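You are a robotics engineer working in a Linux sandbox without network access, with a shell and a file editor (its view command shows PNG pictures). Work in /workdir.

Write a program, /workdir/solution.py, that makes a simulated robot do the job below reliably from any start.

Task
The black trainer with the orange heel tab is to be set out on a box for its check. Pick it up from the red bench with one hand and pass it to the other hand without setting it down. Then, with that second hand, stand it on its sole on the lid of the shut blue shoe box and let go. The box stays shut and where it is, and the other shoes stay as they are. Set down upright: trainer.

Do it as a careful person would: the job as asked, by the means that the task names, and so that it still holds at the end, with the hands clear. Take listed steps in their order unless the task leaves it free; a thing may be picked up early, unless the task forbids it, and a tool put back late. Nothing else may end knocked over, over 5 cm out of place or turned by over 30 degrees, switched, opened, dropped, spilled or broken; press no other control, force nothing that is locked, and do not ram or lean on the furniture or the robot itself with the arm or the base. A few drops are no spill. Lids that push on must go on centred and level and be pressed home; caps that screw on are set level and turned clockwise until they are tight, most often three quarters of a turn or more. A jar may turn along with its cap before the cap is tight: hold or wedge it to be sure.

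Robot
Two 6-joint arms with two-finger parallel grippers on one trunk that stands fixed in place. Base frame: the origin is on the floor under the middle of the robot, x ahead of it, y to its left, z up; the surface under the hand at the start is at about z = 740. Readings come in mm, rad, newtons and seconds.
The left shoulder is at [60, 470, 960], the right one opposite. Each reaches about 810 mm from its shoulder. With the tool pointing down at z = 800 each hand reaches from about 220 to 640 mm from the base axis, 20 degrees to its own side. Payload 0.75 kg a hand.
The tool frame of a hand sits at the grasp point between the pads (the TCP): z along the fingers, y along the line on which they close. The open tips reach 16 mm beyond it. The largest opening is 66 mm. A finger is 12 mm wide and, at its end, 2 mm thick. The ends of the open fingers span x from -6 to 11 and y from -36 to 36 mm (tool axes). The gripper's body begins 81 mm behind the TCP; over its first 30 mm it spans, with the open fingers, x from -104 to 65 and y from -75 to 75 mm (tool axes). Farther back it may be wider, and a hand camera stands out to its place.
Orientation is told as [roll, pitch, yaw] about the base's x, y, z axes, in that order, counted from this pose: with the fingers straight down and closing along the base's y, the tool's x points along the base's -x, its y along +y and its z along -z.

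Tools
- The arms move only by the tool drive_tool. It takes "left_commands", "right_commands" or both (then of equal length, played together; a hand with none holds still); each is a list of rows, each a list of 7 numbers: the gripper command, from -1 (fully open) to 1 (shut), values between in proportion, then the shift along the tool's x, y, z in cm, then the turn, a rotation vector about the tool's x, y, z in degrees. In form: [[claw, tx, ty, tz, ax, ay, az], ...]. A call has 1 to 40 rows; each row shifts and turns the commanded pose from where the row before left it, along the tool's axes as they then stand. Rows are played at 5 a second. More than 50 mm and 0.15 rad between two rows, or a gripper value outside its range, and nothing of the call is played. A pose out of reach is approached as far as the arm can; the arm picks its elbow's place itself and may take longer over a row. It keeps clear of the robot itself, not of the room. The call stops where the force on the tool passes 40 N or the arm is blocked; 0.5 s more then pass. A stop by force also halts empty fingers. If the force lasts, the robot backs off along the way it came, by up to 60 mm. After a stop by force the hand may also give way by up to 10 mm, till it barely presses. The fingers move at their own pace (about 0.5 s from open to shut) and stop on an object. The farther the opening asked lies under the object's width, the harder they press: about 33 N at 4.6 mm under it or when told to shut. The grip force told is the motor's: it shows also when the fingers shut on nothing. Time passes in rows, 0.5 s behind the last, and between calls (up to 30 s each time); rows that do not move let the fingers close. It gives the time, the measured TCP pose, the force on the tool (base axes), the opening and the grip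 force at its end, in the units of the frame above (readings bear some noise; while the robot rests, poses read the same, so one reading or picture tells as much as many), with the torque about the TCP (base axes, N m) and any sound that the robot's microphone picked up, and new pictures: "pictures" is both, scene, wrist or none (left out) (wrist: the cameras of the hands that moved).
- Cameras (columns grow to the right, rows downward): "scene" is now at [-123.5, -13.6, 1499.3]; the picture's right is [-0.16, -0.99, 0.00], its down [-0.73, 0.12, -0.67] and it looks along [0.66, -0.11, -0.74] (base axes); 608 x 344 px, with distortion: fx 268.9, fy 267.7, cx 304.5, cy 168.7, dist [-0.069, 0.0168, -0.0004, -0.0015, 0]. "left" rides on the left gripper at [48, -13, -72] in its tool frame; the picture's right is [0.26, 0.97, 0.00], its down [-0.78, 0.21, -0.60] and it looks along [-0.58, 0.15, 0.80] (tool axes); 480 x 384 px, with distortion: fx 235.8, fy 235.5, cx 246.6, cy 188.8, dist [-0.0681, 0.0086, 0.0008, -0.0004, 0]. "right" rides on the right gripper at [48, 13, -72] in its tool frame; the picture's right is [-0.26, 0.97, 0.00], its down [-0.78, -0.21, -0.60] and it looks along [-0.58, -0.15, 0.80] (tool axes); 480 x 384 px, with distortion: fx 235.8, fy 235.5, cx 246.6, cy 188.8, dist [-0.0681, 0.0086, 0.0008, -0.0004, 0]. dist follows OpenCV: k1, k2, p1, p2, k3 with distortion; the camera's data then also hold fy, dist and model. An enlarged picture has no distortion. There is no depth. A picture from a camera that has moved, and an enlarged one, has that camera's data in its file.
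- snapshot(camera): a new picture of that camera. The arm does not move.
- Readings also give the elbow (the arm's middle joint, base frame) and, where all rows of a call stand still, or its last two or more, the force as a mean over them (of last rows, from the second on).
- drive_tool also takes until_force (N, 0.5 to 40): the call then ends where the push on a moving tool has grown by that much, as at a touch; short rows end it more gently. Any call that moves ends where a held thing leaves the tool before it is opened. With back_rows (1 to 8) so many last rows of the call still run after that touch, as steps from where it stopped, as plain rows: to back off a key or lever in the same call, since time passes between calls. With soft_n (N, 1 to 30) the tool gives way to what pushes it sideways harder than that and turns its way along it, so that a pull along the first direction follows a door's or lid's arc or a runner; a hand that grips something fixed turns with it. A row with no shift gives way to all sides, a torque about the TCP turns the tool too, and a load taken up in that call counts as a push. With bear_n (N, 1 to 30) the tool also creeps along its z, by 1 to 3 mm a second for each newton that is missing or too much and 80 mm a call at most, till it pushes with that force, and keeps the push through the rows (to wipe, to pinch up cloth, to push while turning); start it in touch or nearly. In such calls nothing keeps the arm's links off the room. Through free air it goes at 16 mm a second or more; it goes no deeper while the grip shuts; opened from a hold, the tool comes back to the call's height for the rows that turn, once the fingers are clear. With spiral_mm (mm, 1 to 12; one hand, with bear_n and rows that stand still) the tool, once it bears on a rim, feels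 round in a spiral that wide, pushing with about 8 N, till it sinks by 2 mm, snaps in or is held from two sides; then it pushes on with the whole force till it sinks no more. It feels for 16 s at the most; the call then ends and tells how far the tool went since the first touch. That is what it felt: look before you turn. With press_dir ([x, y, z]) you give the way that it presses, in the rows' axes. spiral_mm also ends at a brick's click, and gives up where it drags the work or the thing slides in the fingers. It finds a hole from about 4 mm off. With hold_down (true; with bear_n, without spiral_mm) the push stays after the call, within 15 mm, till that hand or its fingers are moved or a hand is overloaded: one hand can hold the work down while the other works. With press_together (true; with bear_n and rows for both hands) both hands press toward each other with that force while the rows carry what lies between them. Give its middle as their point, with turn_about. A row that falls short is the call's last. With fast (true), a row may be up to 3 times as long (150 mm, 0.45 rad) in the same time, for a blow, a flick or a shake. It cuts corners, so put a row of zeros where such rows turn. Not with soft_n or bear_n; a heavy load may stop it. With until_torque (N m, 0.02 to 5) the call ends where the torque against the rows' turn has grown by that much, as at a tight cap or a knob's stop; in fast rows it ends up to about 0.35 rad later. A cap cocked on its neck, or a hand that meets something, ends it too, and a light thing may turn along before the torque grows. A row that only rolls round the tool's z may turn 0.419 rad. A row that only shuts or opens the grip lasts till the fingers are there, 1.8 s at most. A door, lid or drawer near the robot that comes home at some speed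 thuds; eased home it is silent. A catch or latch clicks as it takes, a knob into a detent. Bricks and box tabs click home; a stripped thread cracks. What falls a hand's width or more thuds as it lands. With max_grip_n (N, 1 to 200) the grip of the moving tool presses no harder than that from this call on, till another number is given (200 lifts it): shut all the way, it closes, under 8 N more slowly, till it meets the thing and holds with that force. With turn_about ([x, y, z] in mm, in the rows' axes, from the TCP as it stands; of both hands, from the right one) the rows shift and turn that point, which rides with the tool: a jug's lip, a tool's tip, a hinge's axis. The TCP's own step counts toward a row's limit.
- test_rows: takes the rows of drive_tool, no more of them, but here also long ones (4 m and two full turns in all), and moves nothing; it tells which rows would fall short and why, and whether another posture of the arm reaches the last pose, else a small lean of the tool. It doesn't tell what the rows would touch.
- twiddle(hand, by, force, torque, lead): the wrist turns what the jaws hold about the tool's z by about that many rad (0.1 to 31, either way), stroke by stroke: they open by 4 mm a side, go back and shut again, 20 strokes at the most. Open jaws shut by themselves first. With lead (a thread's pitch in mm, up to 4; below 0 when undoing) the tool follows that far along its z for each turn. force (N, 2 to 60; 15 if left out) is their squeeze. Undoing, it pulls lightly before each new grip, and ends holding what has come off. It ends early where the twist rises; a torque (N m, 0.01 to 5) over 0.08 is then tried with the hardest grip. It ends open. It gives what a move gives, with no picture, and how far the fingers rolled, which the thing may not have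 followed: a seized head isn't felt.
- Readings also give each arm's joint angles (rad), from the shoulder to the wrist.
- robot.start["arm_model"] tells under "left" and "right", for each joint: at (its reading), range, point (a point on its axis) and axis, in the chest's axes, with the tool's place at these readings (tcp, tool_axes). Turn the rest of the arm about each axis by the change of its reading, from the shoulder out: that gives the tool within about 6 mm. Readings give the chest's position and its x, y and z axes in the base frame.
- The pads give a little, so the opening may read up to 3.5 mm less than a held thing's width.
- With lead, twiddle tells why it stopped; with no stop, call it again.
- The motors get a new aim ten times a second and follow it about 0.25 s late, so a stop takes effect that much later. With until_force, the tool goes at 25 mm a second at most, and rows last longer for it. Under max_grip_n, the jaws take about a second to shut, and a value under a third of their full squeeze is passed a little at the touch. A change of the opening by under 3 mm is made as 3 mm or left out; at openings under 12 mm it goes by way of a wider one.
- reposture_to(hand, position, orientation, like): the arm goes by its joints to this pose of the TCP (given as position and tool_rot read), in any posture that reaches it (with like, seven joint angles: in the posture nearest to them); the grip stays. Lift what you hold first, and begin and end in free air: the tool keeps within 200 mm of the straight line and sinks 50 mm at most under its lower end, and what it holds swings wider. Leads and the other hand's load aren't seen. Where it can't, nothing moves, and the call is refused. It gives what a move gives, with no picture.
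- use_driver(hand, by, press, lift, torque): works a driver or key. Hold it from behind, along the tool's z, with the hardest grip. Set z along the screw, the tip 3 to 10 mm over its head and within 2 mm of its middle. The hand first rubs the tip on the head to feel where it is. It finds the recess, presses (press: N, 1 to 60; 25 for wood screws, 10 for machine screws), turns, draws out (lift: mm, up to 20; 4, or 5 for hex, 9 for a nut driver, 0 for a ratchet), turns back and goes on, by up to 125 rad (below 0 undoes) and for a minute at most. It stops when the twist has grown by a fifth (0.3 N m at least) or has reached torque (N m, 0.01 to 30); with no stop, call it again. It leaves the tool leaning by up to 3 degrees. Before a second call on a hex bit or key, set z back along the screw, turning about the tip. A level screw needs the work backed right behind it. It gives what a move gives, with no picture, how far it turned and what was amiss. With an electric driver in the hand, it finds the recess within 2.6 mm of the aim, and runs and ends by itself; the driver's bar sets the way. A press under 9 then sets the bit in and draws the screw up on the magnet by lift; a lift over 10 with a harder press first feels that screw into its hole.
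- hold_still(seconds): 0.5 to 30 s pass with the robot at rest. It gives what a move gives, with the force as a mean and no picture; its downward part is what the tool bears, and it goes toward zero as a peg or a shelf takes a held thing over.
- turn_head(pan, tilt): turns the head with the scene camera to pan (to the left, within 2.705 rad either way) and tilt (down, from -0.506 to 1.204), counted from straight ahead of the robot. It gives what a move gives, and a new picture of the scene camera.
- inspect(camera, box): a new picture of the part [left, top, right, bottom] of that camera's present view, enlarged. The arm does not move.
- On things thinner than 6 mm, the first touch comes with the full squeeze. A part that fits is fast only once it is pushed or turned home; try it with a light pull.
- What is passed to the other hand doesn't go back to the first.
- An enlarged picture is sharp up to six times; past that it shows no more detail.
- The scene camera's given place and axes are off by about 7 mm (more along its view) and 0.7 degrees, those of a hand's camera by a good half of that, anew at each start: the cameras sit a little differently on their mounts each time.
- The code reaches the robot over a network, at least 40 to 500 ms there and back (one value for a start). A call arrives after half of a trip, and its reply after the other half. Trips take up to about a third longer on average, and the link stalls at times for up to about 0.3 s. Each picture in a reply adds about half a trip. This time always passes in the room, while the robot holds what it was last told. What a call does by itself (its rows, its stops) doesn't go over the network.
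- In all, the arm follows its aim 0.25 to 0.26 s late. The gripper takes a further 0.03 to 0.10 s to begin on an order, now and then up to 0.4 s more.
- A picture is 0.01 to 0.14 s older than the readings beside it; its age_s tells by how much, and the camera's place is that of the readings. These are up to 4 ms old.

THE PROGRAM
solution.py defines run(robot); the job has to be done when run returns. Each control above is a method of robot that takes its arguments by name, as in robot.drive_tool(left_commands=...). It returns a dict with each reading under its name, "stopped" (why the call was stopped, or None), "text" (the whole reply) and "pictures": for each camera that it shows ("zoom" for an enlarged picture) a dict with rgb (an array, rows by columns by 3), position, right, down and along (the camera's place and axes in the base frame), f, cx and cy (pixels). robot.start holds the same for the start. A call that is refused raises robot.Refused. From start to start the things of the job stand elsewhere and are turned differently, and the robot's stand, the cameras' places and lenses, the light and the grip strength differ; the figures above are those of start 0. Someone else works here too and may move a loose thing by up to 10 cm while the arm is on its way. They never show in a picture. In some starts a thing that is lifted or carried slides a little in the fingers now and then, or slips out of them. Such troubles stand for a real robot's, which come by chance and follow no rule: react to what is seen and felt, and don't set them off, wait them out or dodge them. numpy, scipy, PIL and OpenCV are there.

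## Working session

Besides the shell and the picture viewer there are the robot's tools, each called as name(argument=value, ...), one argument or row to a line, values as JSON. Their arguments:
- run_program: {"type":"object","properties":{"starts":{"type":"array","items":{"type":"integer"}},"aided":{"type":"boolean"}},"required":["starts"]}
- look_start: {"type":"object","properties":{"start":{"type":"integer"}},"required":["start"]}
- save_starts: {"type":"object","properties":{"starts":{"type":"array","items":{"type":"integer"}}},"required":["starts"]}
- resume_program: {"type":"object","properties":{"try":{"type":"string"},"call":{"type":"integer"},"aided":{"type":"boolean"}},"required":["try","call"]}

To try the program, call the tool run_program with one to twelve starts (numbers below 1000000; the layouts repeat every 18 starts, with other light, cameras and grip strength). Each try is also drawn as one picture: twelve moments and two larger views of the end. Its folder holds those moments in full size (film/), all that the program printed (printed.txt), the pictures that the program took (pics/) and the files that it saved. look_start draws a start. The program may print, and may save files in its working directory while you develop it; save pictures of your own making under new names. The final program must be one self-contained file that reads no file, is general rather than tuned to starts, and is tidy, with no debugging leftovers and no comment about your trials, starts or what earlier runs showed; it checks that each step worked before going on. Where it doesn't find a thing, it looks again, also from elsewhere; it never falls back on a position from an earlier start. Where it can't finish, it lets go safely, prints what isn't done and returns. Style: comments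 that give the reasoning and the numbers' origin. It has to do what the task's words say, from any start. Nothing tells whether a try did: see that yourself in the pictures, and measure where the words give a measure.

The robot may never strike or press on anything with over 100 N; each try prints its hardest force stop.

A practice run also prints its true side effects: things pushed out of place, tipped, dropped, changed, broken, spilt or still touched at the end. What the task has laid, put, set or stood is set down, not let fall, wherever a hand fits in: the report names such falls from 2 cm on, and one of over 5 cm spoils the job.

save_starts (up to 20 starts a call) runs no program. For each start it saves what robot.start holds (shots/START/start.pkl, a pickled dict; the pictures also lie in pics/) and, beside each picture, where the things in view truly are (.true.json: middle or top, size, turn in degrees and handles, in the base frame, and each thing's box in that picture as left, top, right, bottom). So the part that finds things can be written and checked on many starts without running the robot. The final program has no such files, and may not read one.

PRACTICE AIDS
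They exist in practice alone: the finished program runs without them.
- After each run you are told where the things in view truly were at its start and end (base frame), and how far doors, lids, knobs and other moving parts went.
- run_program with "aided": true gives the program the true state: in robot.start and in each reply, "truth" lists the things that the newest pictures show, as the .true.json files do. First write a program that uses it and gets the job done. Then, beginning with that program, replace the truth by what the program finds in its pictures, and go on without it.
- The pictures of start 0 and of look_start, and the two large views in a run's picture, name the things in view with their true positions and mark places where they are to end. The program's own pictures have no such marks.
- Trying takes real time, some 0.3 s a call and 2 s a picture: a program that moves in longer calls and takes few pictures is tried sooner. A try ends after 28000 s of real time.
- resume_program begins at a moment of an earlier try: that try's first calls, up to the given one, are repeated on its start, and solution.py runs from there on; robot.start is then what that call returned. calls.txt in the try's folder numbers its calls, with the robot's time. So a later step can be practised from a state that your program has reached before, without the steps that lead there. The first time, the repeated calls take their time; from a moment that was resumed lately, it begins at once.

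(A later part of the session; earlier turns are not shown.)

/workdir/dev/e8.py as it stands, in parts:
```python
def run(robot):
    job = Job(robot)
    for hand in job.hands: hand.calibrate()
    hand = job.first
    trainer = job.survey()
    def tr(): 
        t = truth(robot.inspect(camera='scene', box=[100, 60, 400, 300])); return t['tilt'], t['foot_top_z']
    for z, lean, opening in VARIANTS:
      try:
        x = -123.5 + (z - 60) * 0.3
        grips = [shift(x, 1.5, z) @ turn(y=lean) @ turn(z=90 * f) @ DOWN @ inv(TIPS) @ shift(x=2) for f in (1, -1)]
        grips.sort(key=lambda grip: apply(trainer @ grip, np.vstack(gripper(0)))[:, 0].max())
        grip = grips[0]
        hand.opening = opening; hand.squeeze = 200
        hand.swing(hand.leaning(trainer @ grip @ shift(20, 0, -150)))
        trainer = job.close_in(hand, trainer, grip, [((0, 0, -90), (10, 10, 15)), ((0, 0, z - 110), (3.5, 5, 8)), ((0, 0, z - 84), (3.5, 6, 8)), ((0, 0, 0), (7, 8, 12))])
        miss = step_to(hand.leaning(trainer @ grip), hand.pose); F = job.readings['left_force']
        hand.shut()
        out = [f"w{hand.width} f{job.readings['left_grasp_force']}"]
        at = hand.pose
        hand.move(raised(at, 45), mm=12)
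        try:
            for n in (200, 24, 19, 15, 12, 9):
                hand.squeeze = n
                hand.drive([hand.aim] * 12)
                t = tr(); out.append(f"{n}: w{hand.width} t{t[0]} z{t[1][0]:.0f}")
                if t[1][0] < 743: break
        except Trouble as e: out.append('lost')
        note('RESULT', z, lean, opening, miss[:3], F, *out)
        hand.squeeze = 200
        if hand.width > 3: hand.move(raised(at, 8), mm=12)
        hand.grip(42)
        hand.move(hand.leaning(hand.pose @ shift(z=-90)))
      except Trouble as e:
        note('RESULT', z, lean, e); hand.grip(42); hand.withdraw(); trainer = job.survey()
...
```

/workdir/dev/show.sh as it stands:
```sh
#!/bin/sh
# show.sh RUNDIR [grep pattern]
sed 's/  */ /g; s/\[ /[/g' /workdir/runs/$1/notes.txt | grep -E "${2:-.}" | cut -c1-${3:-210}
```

run_program(
  starts=[37,39,45,26],
  aided=true,
)

```text
start 37: the program ran to its end; ended at 361 s after 237 calls; force stops 1, the hardest at 40 N; side effects: none; picture: runs/018_start37/film.png
truly, at the start (base frame, mm): orange-tabbed trainer middle [542.0, 379.0, 792.0], turned 149.0 degrees; box lid middle [460.0, -24.0, 842.0], turned 0.0 degrees; shoe box middle [460.0, -24.0, 798.0], turned 0.0 degrees
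truly, at the end (base frame, mm): orange-tabbed trainer middle [570.0, 350.0, 792.0], turned 148.0 degrees; box lid middle [460.0, -24.0, 842.0], turned 0.0 degrees; mesh trainer middle [838.0, 321.0, 841.0], turned 1.0 degrees; trail shoe middle [847.0, 334.0, 1017.0], turned 10.0 degrees; trail shoe middle [840.0, 219.0, 1017.0], turned -1.0 degrees; mesh trainer middle [841.0, 208.0, 842.0], turned 1.0 degrees; green-striped trainer middle [831.0, 332.0, 1187.0], turned 0.0 degrees; green-striped trainer middle [831.0, 219.0, 1186.0], turned -1.0 degrees; shoe rack middle [860.0, 100.0, 1090.0], turned -90.0 degrees; trail shoe middle [860.0, 31.0, 1016.0], turned 179.0 degrees; gym shoe middle [420.0, 574.0, 790.0], turned 0.0 degrees; shoe box middle [460.0, -24.0, 798.0], turned 0.0 degrees; scrubbing brush middle [387.0, -829.0, 782.0], turned -10.0 degrees; panelled trainer middle [837.0, 5.0, 1184.0], turned -177.0 degrees

start 39: the program ran to its end; ended at 413 s after 275 calls; force stops 0; side effects: none; picture: runs/018_start39/film.png
truly, at the start (base frame, mm): orange-tabbed trainer middle [371.0, 83.0, 792.0], turned 143.0 degrees; box lid middle [511.0, -200.0, 842.0], turned 0.0 degrees; shoe box middle [511.0, -200.0, 798.0], turned 0.0 degrees; gym shoe middle [471.0, 398.0, 790.0], turned 0.0 degrees; panelled trainer middle [832.0, -206.0, 1184.0], turned 4.0 degrees
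truly, at the end (base frame, mm): orange-tabbed trainer middle [361.0, 123.0, 792.0], turned 157.0 degrees; box lid middle [511.0, -200.0, 842.0], turned 0.0 degrees; shoe box middle [511.0, -200.0, 798.0], turned 0.0 degrees; gym shoe middle [471.0, 398.0, 790.0], turned 0.0 degrees; mesh trainer middle [842.0, 108.0, 842.0], turned 1.0 degrees; trail shoe middle [840.0, 118.0, 1017.0], turned -1.0 degrees; mesh trainer middle [838.0, 221.0, 841.0], turned 1.0 degrees; trail shoe middle [838.0, 231.0, 1017.0], turned 1.0 degrees

start 45: the program ran to its end; ended at 423 s after 239 calls; force stops 1, the hardest at 46 N; side effects: none; picture: runs/018_start45/film.png
truly, at the start (base frame, mm): orange-tabbed trainer middle [451.0, 269.0, 792.0], turned -46.0 degrees; box lid middle [410.0, -69.0, 842.0], turned 0.0 degrees; shoe box middle [410.0, -69.0, 798.0], turned 0.0 degrees; panelled trainer middle [782.0, -106.0, 1184.0], turned 4.0 degrees
truly, at the end (base frame, mm): orange-tabbed trainer middle [383.0, 361.0, 792.0], turned -48.0 degrees; box lid middle [410.0, -69.0, 842.0], turned 0.0 degrees; gym shoe middle [370.0, 529.0, 790.0], turned 0.0 degrees; scrubbing brush middle [337.0, -829.0, 782.0], turned -10.0 degrees

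start 26: the program ran to its end; ended at 357 s after 230 calls; force stops 0; side effects: none; picture: runs/018_start26/film.png
truly, at the start (base frame, mm): orange-tabbed trainer middle [396.0, 371.0, 792.0], turned -155.0 degrees; box lid middle [460.0, -35.0, 842.0], turned 0.0 degrees; gym shoe middle [420.0, 563.0, 790.0], turned 0.0 degrees
truly, at the end (base frame, mm): orange-tabbed trainer middle [395.0, 309.0, 792.0], turned -150.0 degrees; box lid middle [460.0, -35.0, 842.0], turned 0.0 degrees; gym shoe middle [420.0, 563.0, 790.0], turned 0.0 degrees; mesh trainer middle [838.0, 271.0, 841.0], turned 1.0 degrees; trail shoe middle [838.0, 281.0, 1017.0], turned 1.0 degrees; shoe box middle [460.0, -35.0, 798.0], turned 0.0 degrees; mesh trainer middle [841.0, 158.0, 842.0], turned 1.0 degrees; trail shoe middle [840.0, 169.0, 1017.0], turned -1.0 degrees; green-striped trainer middle [830.0, 282.0, 1187.0], turned 0.0 degrees
```

```bash
cd /workdir && for r in runs/018_*; do echo $r; dev/show.sh ${r#runs/} RESULT 240; done
```

```text
runs/018_start26
[18] RESULT 60 20 the trainer is not where the left hand expects it
[70] RESULT 60 20 42 [3.8 -3.2 -2.7] [-3.5, -0.1, 1.6] w14.6 f32.8 200: w14.5 t2 z774 24: w14.6 t2 z774 19: w14.6 t2 z775 15: w14.7 t2 z775 12: w14.7 t2 z775 9: w14.8 t2 z776
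[112] RESULT 52 20 42 [4.5 -0.6 -3.4] [-3.9, -0.2, 2.4] w17.3 f33.1 200: w17.1 t3 z780 24: w17.2 t3 z781 19: w17.2 t2 z781 15: w17.3 t2 z781 12: w17.4 t2 z781 9: w17.4 t2 z781
[148] RESULT 68 20 42 [2.2 -2.6 0.2] [7.1, -3.1, 0.6] w13.3 f32.7 200: w13.2 t1 z779 24: w13.4 t1 z777 19: w13.4 t1 z777 15: w13.5 t2 z776 12: w13.5 t2 z776 9: w13.6 t2 z774
[190] RESULT 60 10 42 [1.1 0.8 -0.9] [-11.3, 2.2, -0.3] w18.1 f33.0 200: w17.8 t10 z775 24: w17.8 t9 z775 19: w17.8 t9 z776 15: w17.8 t10 z776 12: w17.8 t10 z776 9: w18.0 t9 z776
[231] RESULT 52 10 42 [6.1 -2.3 -10.2] [-8.7, 1.4, 4.6] w15.9 f33.4 200: w13.8 t7 z778 24: w13.9 t7 z778 19: w13.8 t8 z778 15: w13.9 t8 z778 12: w13.9 t7 z778 9: w14.0 t7 z778
[239] RESULT 60 30 the way is out of the left arm's reach
[256] RESULT 52 30 the way is out of the left arm's reach
[306] RESULT 60 0 42 [2.2 0.3 -2.8] [-8.1, 1.5, 2.1] w17.7 f33.0 200: w13.4 t17 z766 24: w13.4 t16 z767 19: w13.4 t16 z767 15: w13.4 t16 z768 12: w13.4 t16 z768 9: w13.5 t16 z768
[351] RESULT 46 20 48 [6.8 -6.2 -10.7] [-4.6, -4.4, 17.3] w18.6 f33.4 200: w18.5 t2 z777 24: w18.6 t2 z777 19: w18.6 t2 z777 15: w18.6 t3 z777 12: w18.7 t3 z776 9: w18.8 t2 z776
runs/018_start37
[49] RESULT 60 20 42 [0.3 -1. -1.7] [-14.9, 3.9, 1.0] w13.7 f25.9 200: w13.3 t6 z744 24: w13.3 t6 z745 19: w13.3 t6 z744 15: w13.3 t6 z745 12: w13.3 t6 z745 9: w13.3 t7 z744
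[78] RESULT 60 20 42 [-1.8 -0.4 -1.3] [-12.7, 2.9, -1.8] w13.7 f26.3 200: w12.9 t9 z743 24: w12.9 t9 z743 19: w12.9 t10 z740
[118] RESULT 52 20 42 [-3.2 3.2 -5.1] [1.5, -1.3, 0.2] w14.1 f25.5 200: w13.7 t4 z762 24: w13.7 t4 z762 19: w13.7 t4 z763 15: w13.7 t4 z763 12: w13.7 t4 z762 9: w14.1 t4 z762
[146] RESULT 68 20 42 [-0.2 -0.4 -1.6] [6.6, -1.8, -1.4] w14.4 f25.6 200: w10.7 t11 z737
[177] RESULT 60 10 42 [-0.6 2.8 -6.7] [11.5, -3.5, 0.2] w12.6 f25.8 200: w10.0 t3 z749 24: w10.0 t4 z749 19: w10.4 t8 z732
[221] RESULT 52 10 42 [-1.6 0.5 -3.2] [-7.5, 2.0, -0.4] w16.3 f25.7 200: w16.3 t2 z776 24: w15.9 t2 z776 19: w16.3 t2 z776 15: w16.3 t2 z777 12: w16.3 t2 z777 9: w16.3 t2 z775
[245] RESULT 60 30 42 [-4.4 5.6 -5.8] [1.9, -1.6, 0.3] w15.5 f25.4 200: w11.1 t12 z729
[263] RESULT 52 30 stopped in row 5 (left hand): the force on the tool passed its limit at 40 N (the readings are from after the stop); the commanded pose is now the measured one
[311] RESULT 60 0 42 [-1.7 1.8 -7.9] [2.5, -1.5, 1.7] w12.6 f25.7 200: w12.6 t1 z768 24: w12.6 t1 z769 19: w12.9 t1 z764 15: w12.9 t1 z764 12: w12.9 t1 z764 9: w14.1 t6 z744
[355] RESULT 46 20 48 [-4.8 4.9 -6. ] [-16.7, 2.5, 0.6] w17.0 f26.3 200: w17.0 t1 z774 24: w17.0 t1 z775 19: w17.0 t1 z777 15: w17.0 t1 z778 12: w17.0 t1 z778 9: w17.4 t1 z776
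runs/018_start39
[56] RESULT 60 20 42 [-1.7 -0.9 0.4] [-10.1, 11.9, -0.9] w15.8 f26.8 200: w15.6 t1 z781 24: w15.6 t1 z782 19: w15.8 t1 z782 15: w15.8 t1 z782 12: w15.8 t0 z781 9: w15.8 t0 z781
[95] RESULT 60 20 42 [-1.4 2.2 -2.8] [7.6, -8.7, 0.6] w13.6 f27.1 200: w13.4 t1 z775 24: w13.4 t1 z775 19: w13.6 t1 z775 15: w13.6 t1 z775 12: w13.9 t2 z773 9: w14.1 t2 z773
[139] RESULT 52 20 42 [-3.3 2.5 -4.1] [-5.1, 6.0, -0.3] w15.8 f26.9 200: w15.8 t1 z777 24: w15.8 t1 z778 19: w15.8 t1 z779 15: w15.8 t1 z779 12: w16.1 t1 z779 9: w16.1 t1 z779
[169] RESULT 68 20 42 [-1.8 0.2 -2.1] [-8.1, 9.9, -1.1] w11.9 f27.0 200: w11.0 t8 z744 24: w11.0 t8 z744 19: w11.2 t9 z740
[208] RESULT 60 10 42 [-3.7 0.3 -3.9] [10.1, -13.8, 2.0] w12.8 f27.3 200: w12.8 t1 z776 24: w12.8 t1 z777 19: w13.0 t1 z778 15: w13.0 t1 z778 12: w13.4 t1 z769 9: w14.1 t4 z759
[252] RESULT 52 10 42 [-3.1 0.8 -5.6] [-5.2, 4.0, -0.7] w16.5 f26.6 200: w16.1 t3 z774 24: w16.1 t3 z774 19: w16.1 t3 z775 15: w16.1 t3 z775 12: w16.1 t3 z776 9: w16.1 t3 z777
[275] RESULT 60 30 the left hand does not come to its place on the trainer
[306] RESULT 52 30 the left hand does not come to its place on the trainer
[363] RESULT 60 0 42 [-0.8 3.5 -5.9] [8.5, -7.1, -0.8] w17.6 f27.1 200: w17.4 t9 z772 24: w17.2 t9 z773 19: w17.2 t9 z777 15: w17.2 t9 z777 12: w17.2 t9 z776 9: w17.2 t9 z776
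[406] RESULT 46 20 48 [-1.3 5.6 -7.4] [6.7, -7.8, 4.7] w20.7 f27.6 200: w20.7 t1 z779 24: w20.7 t1 z780 19: w20.7 t1 z781 15: w20.7 t1 z781 12: w20.9 t1 z781 9: w20.9 t1 z781
runs/018_start45
[23] RESULT 60 20 the trainer is not where the left hand expects it
[60] RESULT 60 20 stopped in row 6 (left hand): the held thing left the tool; the commanded pose is now the measured one
[122] RESULT 52 20 42 [3.6 -1.1 -4.2] [-2.9, -3.5, 9.2] w15.3 f23.5 200: w15.2 t1 z781 24: w15.2 t1 z781 19: w15.2 t1 z782 15: w15.3 t1 z782 12: w15.3 t1 z782 9: w15.3 t1 z782
[155] RESULT 68 20 42 [3.7 -1.3 -0.3] [-4.8, 0.5, -3.9] w15.9 f23.8 200: w11.8 t13 z736
[202] RESULT 60 10 42 [1.2 -1. -3.2] [-1.4, -2.4, -2.2] w13.4 f24.2 200: w13.3 t3 z783 24: w13.3 t3 z783 19: w13.3 t3 z783 15: w13.3 t4 z782 12: w13.4 t4 z781 9: w13.5 t4 z780
[253] RESULT 52 10 42 [1.9 -1.7 -2.6] [8.9, -5.3, 0.2] w18.5 f24.2 200: w17.4 t4 z780 24: w17.2 t4 z780 19: w17.0 t4 z780 15: w17.0 t5 z780 12: w17.2 t4 z780 9: w17.2 t4 z780
[282] RESULT 60 30 42 [0.8 -1. -9.5] [-3.7, -4.3, 14.4] w17.2 f23.9 200: w12.1 t13 z728
[303] RESULT 52 30 stopped in row 5 (left hand): the force on the tool passed its limit at 46 N (the readings are from after the stop); the commanded pose is now the measured one
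[365] RESULT 60 0 42 [2.3 -2. -2.1] [0.6, -1.0, -3.0] w19.6 f24.1 200: w15.7 t10 z780 24: w15.3 t10 z779 19: w15.2 t11 z779 15: w15.2 t11 z779 12: w15.3 t11 z779 9: w15.3 t11 z779
[416] RESULT 46 20 48 [2.6 -2.4 -10.5] [-9.4, -3.6, 22.2] w16.9 f23.7 200: w16.9 t4 z779 24: w16.9 t4 z779 19: w16.9 t4 z779 15: w16.9 t4 z780 12: w17.0 t4 z779 9: w17.0 t4 z779
```

```bash
cd /workdir/dev && sed -i 's/for z, lean, opening in VARIANTS/for z, lean, opening, y in VARIANTS/; s/shift(x, 1.5, z)/shift(x, y, z)/; s/(200, 24, 19, 15, 12, 9)/(200, 10, 5)/; s/z, lean, opening, miss/z, lean, opening, y, miss/; s/^VARIANTS.*/VARIANTS = [(52, 20, 42, 5), (52, 20, 42, 5), (47, 20, 42, 5), (52, 15, 42, 5), (47, 15, 42, 5), (47, 15, 42, 8), (47, 15, 50, 5), (47, 15, 36, 5), (47, 10, 42, 5)]/' e8.py && cat a_geo.py b_shapes.py c_vis.py d_find.py e_hand.py f_job.py e8.py x_log.py y_dev.py > ../solution.py
```

```text
(no output)
```

run_program(
  starts=[37,39,45,26,24],
  aided=true,
)

```text
start 37: the program ran to its end; ended at 322 s after 196 calls; force stops 0; side effects: none; picture: runs/019_start37/film.png
truly, at the start (base frame, mm): orange-tabbed trainer middle [542.0, 379.0, 792.0], turned 149.0 degrees; box lid middle [460.0, -24.0, 842.0], turned 0.0 degrees; shoe box middle [460.0, -24.0, 798.0], turned 0.0 degrees
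truly, at the end (base frame, mm): orange-tabbed trainer middle [481.0, 386.0, 792.0], turned 147.0 degrees; box lid middle [460.0, -24.0, 842.0], turned 0.0 degrees; mesh trainer middle [838.0, 321.0, 841.0], turned 1.0 degrees; trail shoe middle [838.0, 331.0, 1017.0], turned 1.0 degrees; trail shoe middle [840.0, 219.0, 1017.0], turned -1.0 degrees; mesh trainer middle [841.0, 208.0, 842.0], turned 1.0 degrees; gym shoe middle [420.0, 574.0, 790.0], turned 0.0 degrees; green-striped trainer middle [830.0, 332.0, 1187.0], turned 0.0 degrees; green-striped trainer middle [831.0, 219.0, 1186.0], turned -1.0 degrees; shoe box middle [460.0, -24.0, 798.0], turned 0.0 degrees; shoe rack middle [859.0, 100.0, 1090.0], turned -90.0 degrees; scrubbing brush middle [387.0, -829.0, 782.0], turned -10.0 degrees; trail shoe middle [860.0, 31.0, 1016.0], turned 179.0 degrees

start 39: the program ran to its end; ended at 255 s after 162 calls; force stops 4, the hardest at 40 N; side effects: none; picture: runs/019_start39/film.png
truly, at the start (base frame, mm): orange-tabbed trainer middle [371.0, 83.0, 792.0], turned 143.0 degrees; box lid middle [511.0, -200.0, 842.0], turned 0.0 degrees; shoe box middle [511.0, -200.0, 798.0], turned 0.0 degrees; gym shoe middle [471.0, 398.0, 790.0], turned 0.0 degrees; panelled trainer middle [832.0, -206.0, 1184.0], turned 4.0 degrees
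truly, at the end (base frame, mm): orange-tabbed trainer middle [455.0, 4.0, 792.0], turned 146.0 degrees; box lid middle [514.0, -203.0, 842.0], turned -1.0 degrees; shoe box middle [514.0, -203.0, 798.0], turned -1.0 degrees; trail shoe middle [860.0, -69.0, 1016.0], turned 179.0 degrees; mesh trainer middle [842.0, 108.0, 842.0], turned 1.0 degrees; trail shoe middle [840.0, 118.0, 1017.0], turned -1.0 degrees; trail shoe middle [864.0, -186.0, 1016.0], turned 180.0 degrees; shoe rack middle [859.0, 0.0, 1090.0], turned -90.0 degrees; panelled trainer middle [837.0, -95.0, 1184.0], turned -177.0 degrees; mesh trainer middle [838.0, 221.0, 841.0], turned 1.0 degrees; panelled trainer middle [832.0, -206.0, 1184.0], turned 4.0 degrees; trail shoe middle [838.0, 231.0, 1017.0], turned 1.0 degrees; green-striped trainer middle [831.0, 119.0, 1186.0], turned -1.0 degrees
CRASH Trouble('stopped in row 3 (left hand): the force on the tool passed its limit at 40 N (the readings are from after the stop); the commanded pose is now the measured one')

start 45: the program ran to its end; ended at 332 s after 190 calls; force stops 1, the hardest at 64 N; side effects: none; picture: runs/019_start45/film.png
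truly, at the start (base frame, mm): orange-tabbed trainer middle [451.0, 269.0, 792.0], turned -46.0 degrees; box lid middle [410.0, -69.0, 842.0], turned 0.0 degrees; shoe box middle [410.0, -69.0, 798.0], turned 0.0 degrees; panelled trainer middle [782.0, -106.0, 1184.0], turned 4.0 degrees
truly, at the end (base frame, mm): orange-tabbed trainer middle [416.0, 345.0, 792.0], turned -65.0 degrees; box lid middle [410.0, -69.0, 842.0], turned 0.0 degrees; gym shoe middle [370.0, 529.0, 790.0], turned 0.0 degrees; scrubbing brush middle [337.0, -829.0, 782.0], turned -10.0 degrees

start 26: the program ran to its end; ended at 301 s after 212 calls; force stops 0; side effects: none; picture: runs/019_start26/film.png
truly, at the start (base frame, mm): orange-tabbed trainer middle [396.0, 371.0, 792.0], turned -155.0 degrees; box lid middle [460.0, -35.0, 842.0], turned 0.0 degrees; gym shoe middle [420.0, 563.0, 790.0], turned 0.0 degrees
truly, at the end (base frame, mm): orange-tabbed trainer middle [461.0, 415.0, 792.0], turned -162.0 degrees; box lid middle [460.0, -35.0, 842.0], turned 0.0 degrees; gym shoe middle [420.0, 563.0, 790.0], turned 0.0 degrees

start 24: the program ran to its end; ended at 327 s after 183 calls; force stops 2, the hardest at 40 N; side effects: none; picture: runs/019_start24/film.png
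truly, at the start (base frame, mm): orange-tabbed trainer middle [395.0, 296.0, 792.0], turned -39.0 degrees; box lid middle [510.0, -61.0, 842.0], turned 0.0 degrees; shoe box middle [510.0, -61.0, 798.0], turned 0.0 degrees
truly, at the end (base frame, mm): orange-tabbed trainer middle [436.0, 336.0, 792.0], turned -78.0 degrees; box lid middle [510.0, -61.0, 842.0], turned 0.0 degrees; gym shoe middle [470.0, 537.0, 790.0], turned 0.0 degrees; scrubbing brush middle [437.0, -830.0, 782.0], turned -10.0 degrees
```

```bash
cd /workdir && for r in runs/019_*; do echo $r; dev/show.sh ${r#runs/} RESULT 240 | cut -d' ' -f3-; done
```

```text
runs/019_start24
52 20 42 5 [-0.9 2.4 -7.4] [-2.3, -1.6, 3.3] w14.8 f32.6 200: w14.8 t0 z781 10: w14.8 t0 z781 5: w15.2 t0 z781
52 20 the trainer is not where the left hand expects it
47 20 the left hand does not come to its place on the trainer
52 15 42 5 [-3.6 4.1 -2.5] [-6.2, -0.8, -0.9] w19.1 f33.0 200: w18.7 t3 z780 10: w18.7 t3 z780 5: w19.1 t3 z780
47 15 42 5 [-2.6 3.8 -7.7] [0.9, -2.2, 2.8] w21.8 f33.1 200: w21.4 t3 z781 10: w21.4 t3 z782 5: w21.4 t3 z782
47 15 the left hand does not come to its place on the trainer
47 15 50 5 [-1.3 1.2 -7. ] [-3.1, -1.1, 3.8] w19.5 f32.7 200: w19.1 t3 z781 10: w19.1 t3 z781 5: w19.5 t3 z781
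47 15 stopped in row 3 (left hand): the force on the tool passed its limit at 40 N (the readings are from after the stop); the commanded pose is now the measured one
47 10 stopped in row 3 (left hand): the force on the tool passed its limit at 40 N (the readings are from after the stop); the commanded pose is now the measured one
runs/019_start26
52 20 42 5 [2.9 -2.9 -2.7] [-2.5, -1.5, 9.5] w18.9 f33.3 200: w18.7 t2 z769 10: w19.0 t2 z770 5: w19.1 t2 z770
52 20 42 5 [3.1 -0.5 -1.8] [-10.7, 0.9, 1.3] w17.6 f32.7 200: w17.5 t2 z779 10: w17.7 t2 z779 5: w17.8 t2 z780
47 20 42 5 [2.3 -5.8 -8.9] [-9.7, 0.2, 6.0] w18.0 f32.5 200: w17.8 t2 z779 10: w18.1 t2 z780 5: w18.1 t2 z780
52 15 42 5 [1. -2.4 -2.2] [6.4, -2.1, 2.2] w19.2 f32.8 200: w19.1 t5 z776 10: w19.2 t5 z776 5: w19.4 t4 z776
47 15 42 5 [2. -4.8 -5.3] [-11.3, 0.9, 6.2] w19.9 f32.9 200: w19.7 t2 z777 10: w19.9 t2 z777 5: w20.0 t2 z778
47 15 the trainer is not where the left hand expects it
47 15 50 5 [4.8 -6. -10.4] [-2.2, -1.6, 14.9] w18.1 f32.8 200: w18.1 t14 z766 10: w18.3 t14 z765 5: w18.4 t14 z765
47 15 36 5 [4.8 -7.7 -12. ] [-6.8, -1.1, 19.8] w17.4 f33.1 200: w16.6 t12 z773 10: w16.8 t12 z773 5: w16.8 t11 z772
47 10 the left hand does not come to its place on the trainer
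runs/019_start37
52 20 42 5 [-1.3 0.6 -2.2] [-18.6, 4.6, 1.5] w15.5 f25.8 200: w15.2 t3 z761 10: w15.5 t3 z762 5: w15.5 t2 z764
52 20 42 5 [-0.7 1.2 -2.1] [-4.4, 1.1, -1.2] w15.5 f25.8 200: w15.5 t1 z776 10: w15.5 t1 z777 5: w15.9 t1 z778
47 20 42 5 [-0.5 3.1 -4. ] [10.8, -1.3, 0.5] w17.4 f25.6 200: w17.4 t1 z779 10: w17.4 t1 z780 5: w17.8 t1 z780
52 15 42 5 [1.2 -0. -1. ] [-8.5, 2.2, -1.5] w18.5 f26.1 200: w18.1 t2 z779 10: w18.5 t2 z779 5: w18.5 t2 z779
47 15 42 5 [2.8 1.8 -3.2] [1.1, 0.1, -0.7] w21.8 f26.2 200: w21.5 t2 z781 10: w21.8 t2 z782 5: w21.8 t2 z783
47 15 42 8 [1.8 0.7 -3.5] [1.9, 1.8, -0.2] w20.0 f26.3 200: w19.6 t2 z781 10: w20.0 t1 z781 5: w20.0 t1 z782
47 15 50 5 [1.7 0.6 -3. ] [-9.3, 3.7, -1.3] w20.0 f25.8 200: w19.6 t2 z781 10: w19.6 t2 z781 5: w20.0 t2 z782
47 15 36 5 [1.7 -0.4 -2.4] [-3.6, 3.4, -2.1] w21.5 f25.3 200: w21.5 t1 z780 10: w21.5 t1 z781 5: w21.5 t1 z781
47 10 42 5 [2.5 -1.2 -3.2] [-13.7, 4.7, -0.4] w20.7 f25.9 200: w20.4 t6 z781 10: w20.7 t6 z781 5: w20.7 t6 z781
runs/019_start39
52 20 the trainer is not where the left hand expects it
52 20 stopped in row 4 (left hand): the force on the tool passed its limit at 40 N (the readings are from after the stop); the commanded pose is now the measured one
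47 20 the left hand does not come to its place on the trainer
52 15 stopped in row 4 (left hand): the force on the tool passed its limit at 40 N (the readings are from after the stop); the commanded pose is now the measured one
47 15 the left hand does not come to its place on the trainer
47 15 stopped in row 4 (left hand): the force on the tool passed its limit at 40 N (the readings are from after the stop); the commanded pose is now the measured one
47 15 the trainer is not where the left hand expects it
47 15 the trainer is not where the left hand expects it
47 10 the trainer is not where the left hand expects it
z, lean, e); hand.grip(42); hand.withdraw(); trainer = job.survey()
runs/019_start45
52 20 42 5 [0.1 0.4 -7.1] [-0.4, -4.0, 10.2] w15.1 f24.1 200: w15.0 t2 z765 10: w15.3 t2 z764 5: w17.0 t10 z731
52 20 the trainer is not where the left hand expects it
47 20 42 5 [0.4 2. -11.7] [0.8, -9.1, 16.3] w15.3 f24.1 200: w15.3 t2 z779 10: w15.6 t1 z780 5: w15.9 t1 z780
52 15 42 5 [-2.8 0.4 -4.9] [-6.6, 3.2, -1.8] w17.2 f24.3 200: w16.9 t1 z781 10: w17.2 t1 z781 5: w17.2 t1 z781
47 15 42 5 [-1. 2.4 -5.8] [-7.2, 0.1, -1.1] w19.4 f24.4 200: w19.1 t2 z783 10: w19.2 t2 z782 5: w19.4 t2 z783
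47 15 stopped in row 3 (left hand): the force on the tool passed its limit at 64 N (the readings are from after the stop); the commanded pose is now the measured one
47 15 50 5 [3. -2. -2.3] [-7.0, -0.2, 2.7] w21.4 f24.0 200: w21.1 t3 z781 10: w21.1 t3 z781 5: w21.2 t3 z782
47 15 36 5 [-0.5 -0.9 -4.6] [-2.1, -1.8, 0.3] w21.8 f24.3 200: w21.6 t4 z781 10: w21.8 t4 z781 5: w21.8 t4 z781
47 10 the trainer is not where the left hand expects it
```

```bash
cd /workdir/dev && ls -la && cat build.sh && ./build.sh && wc -l *.py ../solution.py && cat f_job.py
```

```text
total 188
drwxr-xr-x 2 agent agent  4096 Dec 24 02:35 .
drwxr-xr-x 7 agent agent  4096 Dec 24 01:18 ..
-rw-r--r-- 1 agent agent  1955 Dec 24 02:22 a_geo.py
-rw-r--r-- 1 agent agent  2888 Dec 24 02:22 b_shapes.py
-rwxr-xr-x 1 agent agent   172 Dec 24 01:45 build.sh
-rw-r--r-- 1 agent agent  8761 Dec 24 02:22 c_vis.py
-rw-r--r-- 1 agent agent  2041 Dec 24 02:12 d_find.py
-rw-r--r-- 1 agent agent  1268 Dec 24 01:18 e1.py
-rw-r--r-- 1 agent agent  2947 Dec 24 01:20 e2.py
-rw-r--r-- 1 agent agent   741 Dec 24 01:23 e3.py
-rw-r--r-- 1 agent agent  2257 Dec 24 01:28 e4.py
-rw-r--r-- 1 agent agent  3166 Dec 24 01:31 e5.py
-rw-r--r-- 1 agent agent  2759 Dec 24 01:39 e6.py
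-rw-r--r-- 1 agent agent   757 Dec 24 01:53 e7.py
-rw-r--r-- 1 agent agent  1923 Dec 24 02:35 e8.py
-rw-r--r-- 1 agent agent  8807 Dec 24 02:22 e_hand.py
-rw-r--r-- 1 agent agent  7607 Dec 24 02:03 e_hand_v1.py
-rw-r--r-- 1 agent agent   204 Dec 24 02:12 ed.py
-rw-r--r-- 1 agent agent 15895 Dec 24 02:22 f_job.py
-rw-r--r-- 1 agent agent 11447 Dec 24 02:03 f_job_v1.py
-rw-r--r-- 1 agent agent  2331 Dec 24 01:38 fitfinger.py
-rw-r--r-- 1 agent agent  4502 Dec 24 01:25 fitshape.py
-rw-r--r-- 1 agent agent  5503 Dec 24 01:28 lib0.py
-rw-r--r-- 1 agent agent   689 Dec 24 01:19 mont.py
-rw-r--r-- 1 agent agent  4553 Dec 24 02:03 notes.txt
-rw-r--r-- 1 agent agent  4103 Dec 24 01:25 shape0.py
-rwxr-xr-x 1 agent agent   136 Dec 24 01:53 show.sh
-rwxr-xr-x 1 agent agent   994 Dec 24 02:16 sum.sh
-rw-r--r-- 1 agent agent   709 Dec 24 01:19 t_ik.py
-rw-r--r-- 1 agent agent  1160 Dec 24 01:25 trk0.py
-rw-r--r-- 1 agent agent  2361 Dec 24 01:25 vis0.py
-rw-r--r-- 1 agent agent  1361 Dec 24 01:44 x_log.py
-rw-r--r-- 1 agent agent  1574 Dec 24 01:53 y_dev.py
#!/bin/sh
cd /workdir/dev
cat a_geo.py b_shapes.py c_vis.py d_find.py e_hand.py f_job.py x_log.py y_dev.py > ../solution.py
python -c "exec(open('../solution.py').read())"
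    77 a_geo.py
    69 b_shapes.py
   175 c_vis.py
    45 d_find.py
    25 e1.py
    61 e2.py
    14 e3.py
    37 e4.py
    54 e5.py
    51 e6.py
    12 e7.py
    37 e8.py
   183 e_hand.py
   155 e_hand_v1.py
     4 ed.py
   359 f_job.py
   256 f_job_v1.py
    41 fitfinger.py
    72 fitshape.py
   118 lib0.py
    15 mont.py
     2 shape0.py
    14 t_ik.py
    22 trk0.py
    48 vis0.py
    30 x_log.py
    35 y_dev.py
   973 ../solution.py
  2984 total

# ---------------------------------------------------------------- the job

HEEL = (-123.5, 1.5, 60)
TOE = (88, -2.5, 27.5)
MIDDLE = (0, 0, 45)
HEEL_EDGE = (-128, 0, 0)
TOE_END = (139, -5, 20)
HEEL_OPENING = 42


def heel_grip(facing):
    """The tool's pose on the trainer for pinching the heel wall, which leans 20 degrees."""
    return shift(*HEEL) @ turn(y=20) @ turn(z=90 * facing) @ DOWN @ inv(TIPS) @ shift(x=2)


def toe_grip(facing):
    """The tool's pose on the trainer with one finger on the toe cap and one under the sole."""
    return shift(*TOE) @ turn(y=90 - 10) @ turn(z=90 * facing) @ DOWN @ inv(TIPS)


def pitched(pose, angle, point):
    """The trainer turned toe up about one of its points."""
    return pose @ shift(*point) @ turn(y=-angle) @ inv(shift(*point))


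def carried(a, b, about=0):
    """Poses of the trainer from a to b: its middle goes straight, and it turns about the
    vertical the short way (about = 0) or the long way (about = 1)."""
    ends = [pose @ shift(*MIDDLE) for pose in (a, b)]
    angles = np.array([Rotation.from_matrix(end[:3, :3]).as_euler("ZYX", True) for end in ends])
    change = (angles[1] - angles[0] + 180) % 360 - 180
    change[0] -= about * np.copysign(360, change[0])
    return [shift(*(ends[0][:3, 3] * (1 - t) + ends[1][:3, 3] * t))
            @ turn(z=yaw) @ turn(y=pitch) @ turn(x=roll) @ inv(shift(*MIDDLE))
            for t in np.linspace(0, 1, int(np.abs(change).max() / 15) + 2)[1:]
            for yaw, pitch, roll in [angles[0] + t * change]]


class Job:
    def __init__(self, robot):
        self.robot = robot
        self.readings = dict(robot.start)
        self.hands = [Hand(robot, self.readings, side) for side in ("left", "right")]
        self.first, self.second = self.hands
        self.scene = None       # the head's newest whole view
        self.lid = None         # the middle of the lid's top, its x toward the robot
        self.holder = None      # the hand that has the trainer
        self.grip = None        # that hand's pose in the trainer's frame
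        self.taken_from = None  # where it stood when it was picked up
        self.passed = False

    @property
    def by_toe(self):
        return self.grip[0, 3] > 0

    # ---- looking

    def enlarged(self, view, shape, pose, margin=18):
        if view is not self.scene:
            return view
        pixels = view.project(apply(pose, np.vstack(shape)))
        size = view.value.shape[::-1]
        low = np.clip(pixels.min(axis=0) - margin, 0, np.subtract(size, 40))
        high = np.clip(pixels.max(axis=0) + margin, low + 40, size)
        reply = self.robot.inspect(camera="scene", box=[int(edge) for edge in (*low, *high)])
        return View(reply["pictures"]["zoom"])

    def views(self):
        """The bench as the head sees it, turned three ways, and then as each hand does."""
        for pan, tilt in ((0, 0.9), (0.3, 1.0), (-0.2, 0.8)):
            reply = self.robot.turn_head(pan=pan, tilt=tilt)
            self.readings.update(reply)
            self.scene = View(reply["pictures"]["scene"])
            yield self.scene
        for hand in self.hands:
            hand.swing(shift(330, 170 * hand.outward, 1100) @ DOWN)
            view = hand.look()
            hand.swing(hand.rest)
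            yield view

    def find_box(self, view):
        for place in patches(view, view.blue, 400, 270, BENCH + LID / 2, 2):
            match = max((box_in(view).fit(raised(place, BENCH) @ turn(z=angle),
                                          (30, 30, 8, 1, 1, 20))
                         for angle in range(0, 180, 30)), key=Match.worth)
            matcher = box_in(self.enlarged(view, BOX, match.pose))
            match = matcher.search(match.pose, (15, 15, 8, 1, 1, 5), tries=5)
            if match.score > SEEN:
                return match.pose
        return None

    def find_trainer(self, view):
        for level in (BENCH + LID, BENCH) if self.passed else (BENCH, BENCH + LID):
            for place in patches(view, view.dark, 280, 115, level + 40, 4):
                place = raised(place, level)
                close = self.enlarged(view, grown(TRAINER, 15), place)
                match = max((trainer_in(close).search(place @ turn(z=angle),
                                                      (20, 20, 8, 1, 1, 10), tries=6)
                             for angle in (0, 180)), key=Match.worth)
                if match.score > SEEN and shows_tab(close, match.pose):
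                    return match.pose
        return None

    def survey(self):
        """Finds trainer and box, with both hands at rest. Gives the trainer's pose."""
        trainer = box = None
        for view in self.views():
            trainer = self.find_trainer(view) if trainer is None else trainer
            box = self.find_box(view) if box is None else box
            if trainer is not None and box is not None:
                self.lid = standing(box, box[2, 3] + LID) @ turn(z=180 * (box[0, 0] > 0))
                return trainer
        raise Trouble(f"the {'box' if box is None else 'trainer'} is not to be seen")

    def seen_by_head(self):
        """The held trainer as the head sees it, else as the holding hand does."""
        trainer = self.held()
        hand = [apply(self.grip, piece) for piece in gripper(self.holder.width)]
        matcher = trainer_in(self.enlarged(self.scene, TRAINER, trainer), hand)
        match = matcher.search(trainer, (15, 15, 15, 6, 6, 6), (self.grip @ TIPS)[:3, 3])
        return match.pose if match.score > SEEN else trainer

    @staticmethod
    def seen_by_hand(hand, guess, spread, pivot):
        match = trainer_in(hand.look()).search(guess, np.repeat(spread, 3), pivot)
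        if match.score < SEEN:
            raise Trouble(f"the trainer is not where the {hand.side} hand expects it")
        return match.pose

    def held(self):
        """Looks how the trainer now sits in the hand. Gives its pose by that arm's readings."""
        hand = self.holder
        pivot = (self.grip @ TIPS)[:3, 3]
        trainer = self.seen_by_hand(hand, hand.pose @ inv(self.grip), (6, 6), pivot)
        note("slide", step_to(trainer @ self.grip, hand.pose), hand.width)
        self.grip = inv(trainer) @ hand.pose
        return trainer

    def check_box(self, trainer):
        """Looks past the trainer whether somebody has moved the box."""
        box = raised(self.lid, -LID)
        view = self.enlarged(self.scene, BOX, box, margin=35)
        view.hide(grown(TRAINER, 8), trainer)
        view.hide(grown(gripper(self.holder.width), 8), trainer @ self.grip)
        match = box_in(view).search(box, (40, 40, 8, 1, 1, 8))
        if match.score < 0:
            raise Trouble("the box is gone from its place")
        if match.score > SEEN:
            self.lid = standing(match.pose, self.lid[2, 3])

    # ---- planning

    def over_lid(self, height, pitch):
        return pitched(raised(self.lid, height), pitch, HEEL_EDGE)

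    def way_to_lid(self, trainer):
        """From the meeting: the heel comes up first, and the trainer goes over the lid."""
        pitch = np.degrees(np.arcsin(trainer[2, 0]))
        level = pitched(trainer, 12 - pitch, TOE)
        return [level] + carried(level, self.over_lid(70, 12))

    def meetings(self, grip):
        """Poses of the trainer in which both hands reach it, the nearest to the box first."""
        side = self.first.outward
        taking = toe_grip(self.second.outward)
        for y, yaw in itertools.product(range(0, 640, 20), (125, 140, 110, 155, 95)):
            pose = shift(390, self.lid[1, 3] + side * y, BENCH + LID + 120)
            pose = pose @ turn(z=-side * yaw) @ turn(y=-30)
            if self.first.leeway([pose @ grip, pose @ grip @ shift(z=-60)]) < 10:
                continue
            way = [p @ taking for p in [pose] + self.way_to_lid(pose)]
            if self.second.leeway([way[0] @ shift(70, 0, -120)] + way) > 10:
                yield pose

    def goals(self, grip):
        """Where the trainer may be carried by the heel."""
        if not self.passed:
            return itertools.islice(self.meetings(grip), 8)
        return [self.over_lid(70, 0) @ turn(z=yaw) for yaw in (180, 0, 165, 195, 15, -15)]

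    def way_by_heel(self, hand, trainer, grip):
        inward = hand.shoulder[:2] - trainer[:2, 3]
        for goal in self.goals(grip):
            for pull, about in itertools.product((0, 40, 80, 120, 160), (0, 1)):
                back = inward * pull / np.linalg.norm(inward)
                back[0] = min(back[0], 440 - trainer[0, 3])
                rise = max(BENCH + LID + 60 - apply(trainer, np.vstack(RINGS))[:, 2].min(), 0)
                lifted = shift(*back, rise) @ trainer
                way = [shift(*back / 3, max(rise - 60, 0)) @ trainer, lifted]
                way += carried(lifted, goal, about)
                if hand.leeway([pose @ grip for pose in [trainer] + way]) > 3:
                    return way
        return None

    # ---- steps

    def close_in(self, hand, trainer, grip, stages):
        pivot = (grip @ TIPS)[:3, 3]
        trainer = self.seen_by_hand(hand, trainer, (20, 4), pivot)
        for offset, allowed in stages:
            for _ in range(5):
                hand.move(hand.leaning(trainer @ grip @ shift(*offset)))
                trainer = self.seen_by_hand(hand, trainer, (6, 1.5), pivot)
                miss = step_to(hand.leaning(trainer @ grip @ shift(*offset)), hand.pose)
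                note("miss", offset, miss)
                if (np.abs(miss[:3]) < allowed).all():
                    break
            else:
                raise Trouble(f"the {hand.side} hand does not come to its place on the trainer")
        return trainer

    def carry(self, way, mm=25):
        self.holder.move(*[pose @ self.grip for pose in way], mm=mm, degrees=7)

    def pick_up(self, hand, trainer):
        grips = [heel_grip(facing) for facing in (1, -1)]
        grips.sort(key=lambda grip: apply(trainer @ grip, np.vstack(gripper(0)))[:, 0].max())
        for grip in grips:
            above, on = (hand.leaning(trainer @ grip @ shift(*at)) for at in ((20, 0, -150), (0, 0, 0)))
            if hand.leeway([above, on]) > 5 and self.way_by_heel(hand, trainer, inv(trainer) @ on):
                break
        else:
            raise Trouble(f"the trainer is out of the {hand.side} hand's reach")
        hand.opening = HEEL_OPENING
        hand.swing(above)
        trainer = self.close_in(hand, trainer, grip, [
            ((0, 0, -90), (10, 10, 15)), ((0, 0, -50), (3.5, 5, 8)),
            ((0, 0, -24), (3.5, 6, 8)), ((0, 0, 0), (7, 8, 12))])
        hand.shut()
        note("heel", hand.width)
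        if not 3 < hand.width < 30:
            hand.grip(HEEL_OPENING)
            raise Trouble("the fingers did not shut on the heel")
        self.holder, self.grip, self.taken_from = hand, inv(trainer) @ hand.pose, trainer
        self.carry([raised(trainer, 40)], mm=12)

    def carry_by_heel(self):
        trainer = self.held()
        way = self.way_by_heel(self.holder, trainer, self.grip)
        if way is None:
            raise Trouble(f"the {self.holder.side} arm has no way to carry the trainer")
        note("goal", fmt(way[-1]))
        self.carry(way)

    def pass_over(self):
        giver, taker = self.first, self.second
        self.carry_by_heel()
        trainer = self.seen_by_head()
        grip = toe_grip(taker.outward)
        taker.opening = taker.WIDEST
        taker.swing(trainer @ grip @ shift(70, 0, -120))
        trainer = self.close_in(taker, trainer, grip, [
            ((40, 0, -70), (8, 5, 10)), ((15, 0, -30), (5, 3, 8)), ((0, 0, 0), (5, 4, 5))])
        taker.shut()
        note("toe", taker.width)
        if not 30 < taker.width < 60:
            taker.grip(taker.WIDEST)
            raise Trouble("the fingers did not shut on the toe")
        giver.grip(HEEL_OPENING - 6)
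        self.holder, self.grip, self.passed = taker, inv(trainer) @ taker.pose, True
        giver.withdraw()

    def set_down(self):
        hand = self.holder
        if self.by_toe:
            self.carry(self.way_to_lid(self.held()), mm=20)
        else:
            self.carry_by_heel()
        pitch = 12 if self.by_toe else 0
        for height in (60, 25, -4):
            seen = self.seen_by_head()
            note("over lid", step_to(self.over_lid(0, pitch), seen))
            if height > 0:
                self.check_box(seen)
            goal = self.over_lid(height, pitch)
            if not self.by_toe:
                goal = goal @ turn(z=heading(inv(goal) @ seen))
            hand.move(goal @ inv(seen) @ hand.pose, mm=12)
        self.release(self.seen_by_head())

    def release(self, trainer):
        hand = self.holder
        if not self.by_toe:
            hand.grip(HEEL_OPENING)
            self.holder = None
            return
        note("over lid", step_to(self.over_lid(0, 12), trainer))
        to_arm = hand.pose @ inv(trainer @ self.grip)
        up = np.sign(self.grip[2, 1])
        tip = self.grip @ TIPS @ shift(y=up * hand.width / 2)
        dip = np.degrees(np.arcsin(-tip[2, 2]))
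        note("tip", tip[:3, 3], dip)
        flat = standing(trainer @ shift(*HEEL_EDGE), self.lid[2, 3]) @ inv(shift(*HEEL_EDGE))
        rolled = to_arm @ flat @ tip @ turn(x=up * (52 - dip)) @ inv(TIPS @ shift(y=up * 60 / 2))
        hand.squeeze = 5
        for height in (9, 0):
            hand.move(raised(rolled, height), mm=5, degrees=4)
        note("rolled", step_to(rolled, hand.pose), hand.width, self.readings[hand.side + "_force"], self.readings[hand.side + "_grasp_force"])
        note("wrist", fmt(inv(trainer_in(hand.look()).search(to_arm @ flat, (10, 10, 10, 5, 5, 5), TOE).pose) @ hand.pose @ TIPS))
        note("over lid", step_to(self.lid, trainer_in(self.enlarged(self.scene, TRAINER, flat)).search(flat, (10, 10, 10, 5, 5, 5)).pose))
        hand.grip(hand.WIDEST)
        self.holder = None
        hand.move(shift(*flat[:3, :3] @ (45, 0, 22)) @ hand.pose, mm=10)

    def put_back(self):
        hand = self.holder
        place = self.over_lid(0, 12) if self.by_toe else self.taken_from
        with contextlib.suppress(Trouble):
            hand.swing(hand.leaning(raised(place, 100 if self.by_toe else 180) @ self.grip))
            self.carry([place], mm=12)
        self.release(hand.pose @ inv(self.grip))

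    def clear_hands(self):
        if self.holder and self.holder.width < 3:
            self.holder = None
        for hand in self.hands:
            if hand is not self.holder:
                hand.withdraw()

    def stands_on_lid(self, trainer):
        x, y, z = (inv(self.lid) @ trainer)[:3, 3]
        return abs(x) < 60 and abs(y) < 50 and abs(z) < 30

    def advance(self):
        """Goes on from where the job stands. Tells whether it has seen the job done."""
        self.clear_hands()
        if not self.holder:
            trainer = self.survey()
            if self.passed and self.stands_on_lid(trainer):
                return True
            if not self.passed:
                on_left = trainer[1, 3] > self.lid[1, 3]
                self.first, self.second = self.hands if on_left else self.hands[::-1]
            self.pick_up(self.second if self.passed else self.first, trainer)
        if not self.passed:
            self.pass_over()
        self.set_down()
        return False


def run(robot):
    job = Job(robot)
    for hand in job.hands:
        with contextlib.suppress(Trouble):
            hand.calibrate()
    for _ in range(10):
        try:
            if job.advance():
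                print("done")
                return
        except Trouble as trouble:
            print(trouble)
    with contextlib.suppress(Trouble):
        job.clear_hands()
        if job.holder:
            job.put_back()
            job.clear_hands()
    print("NOT DONE")
```

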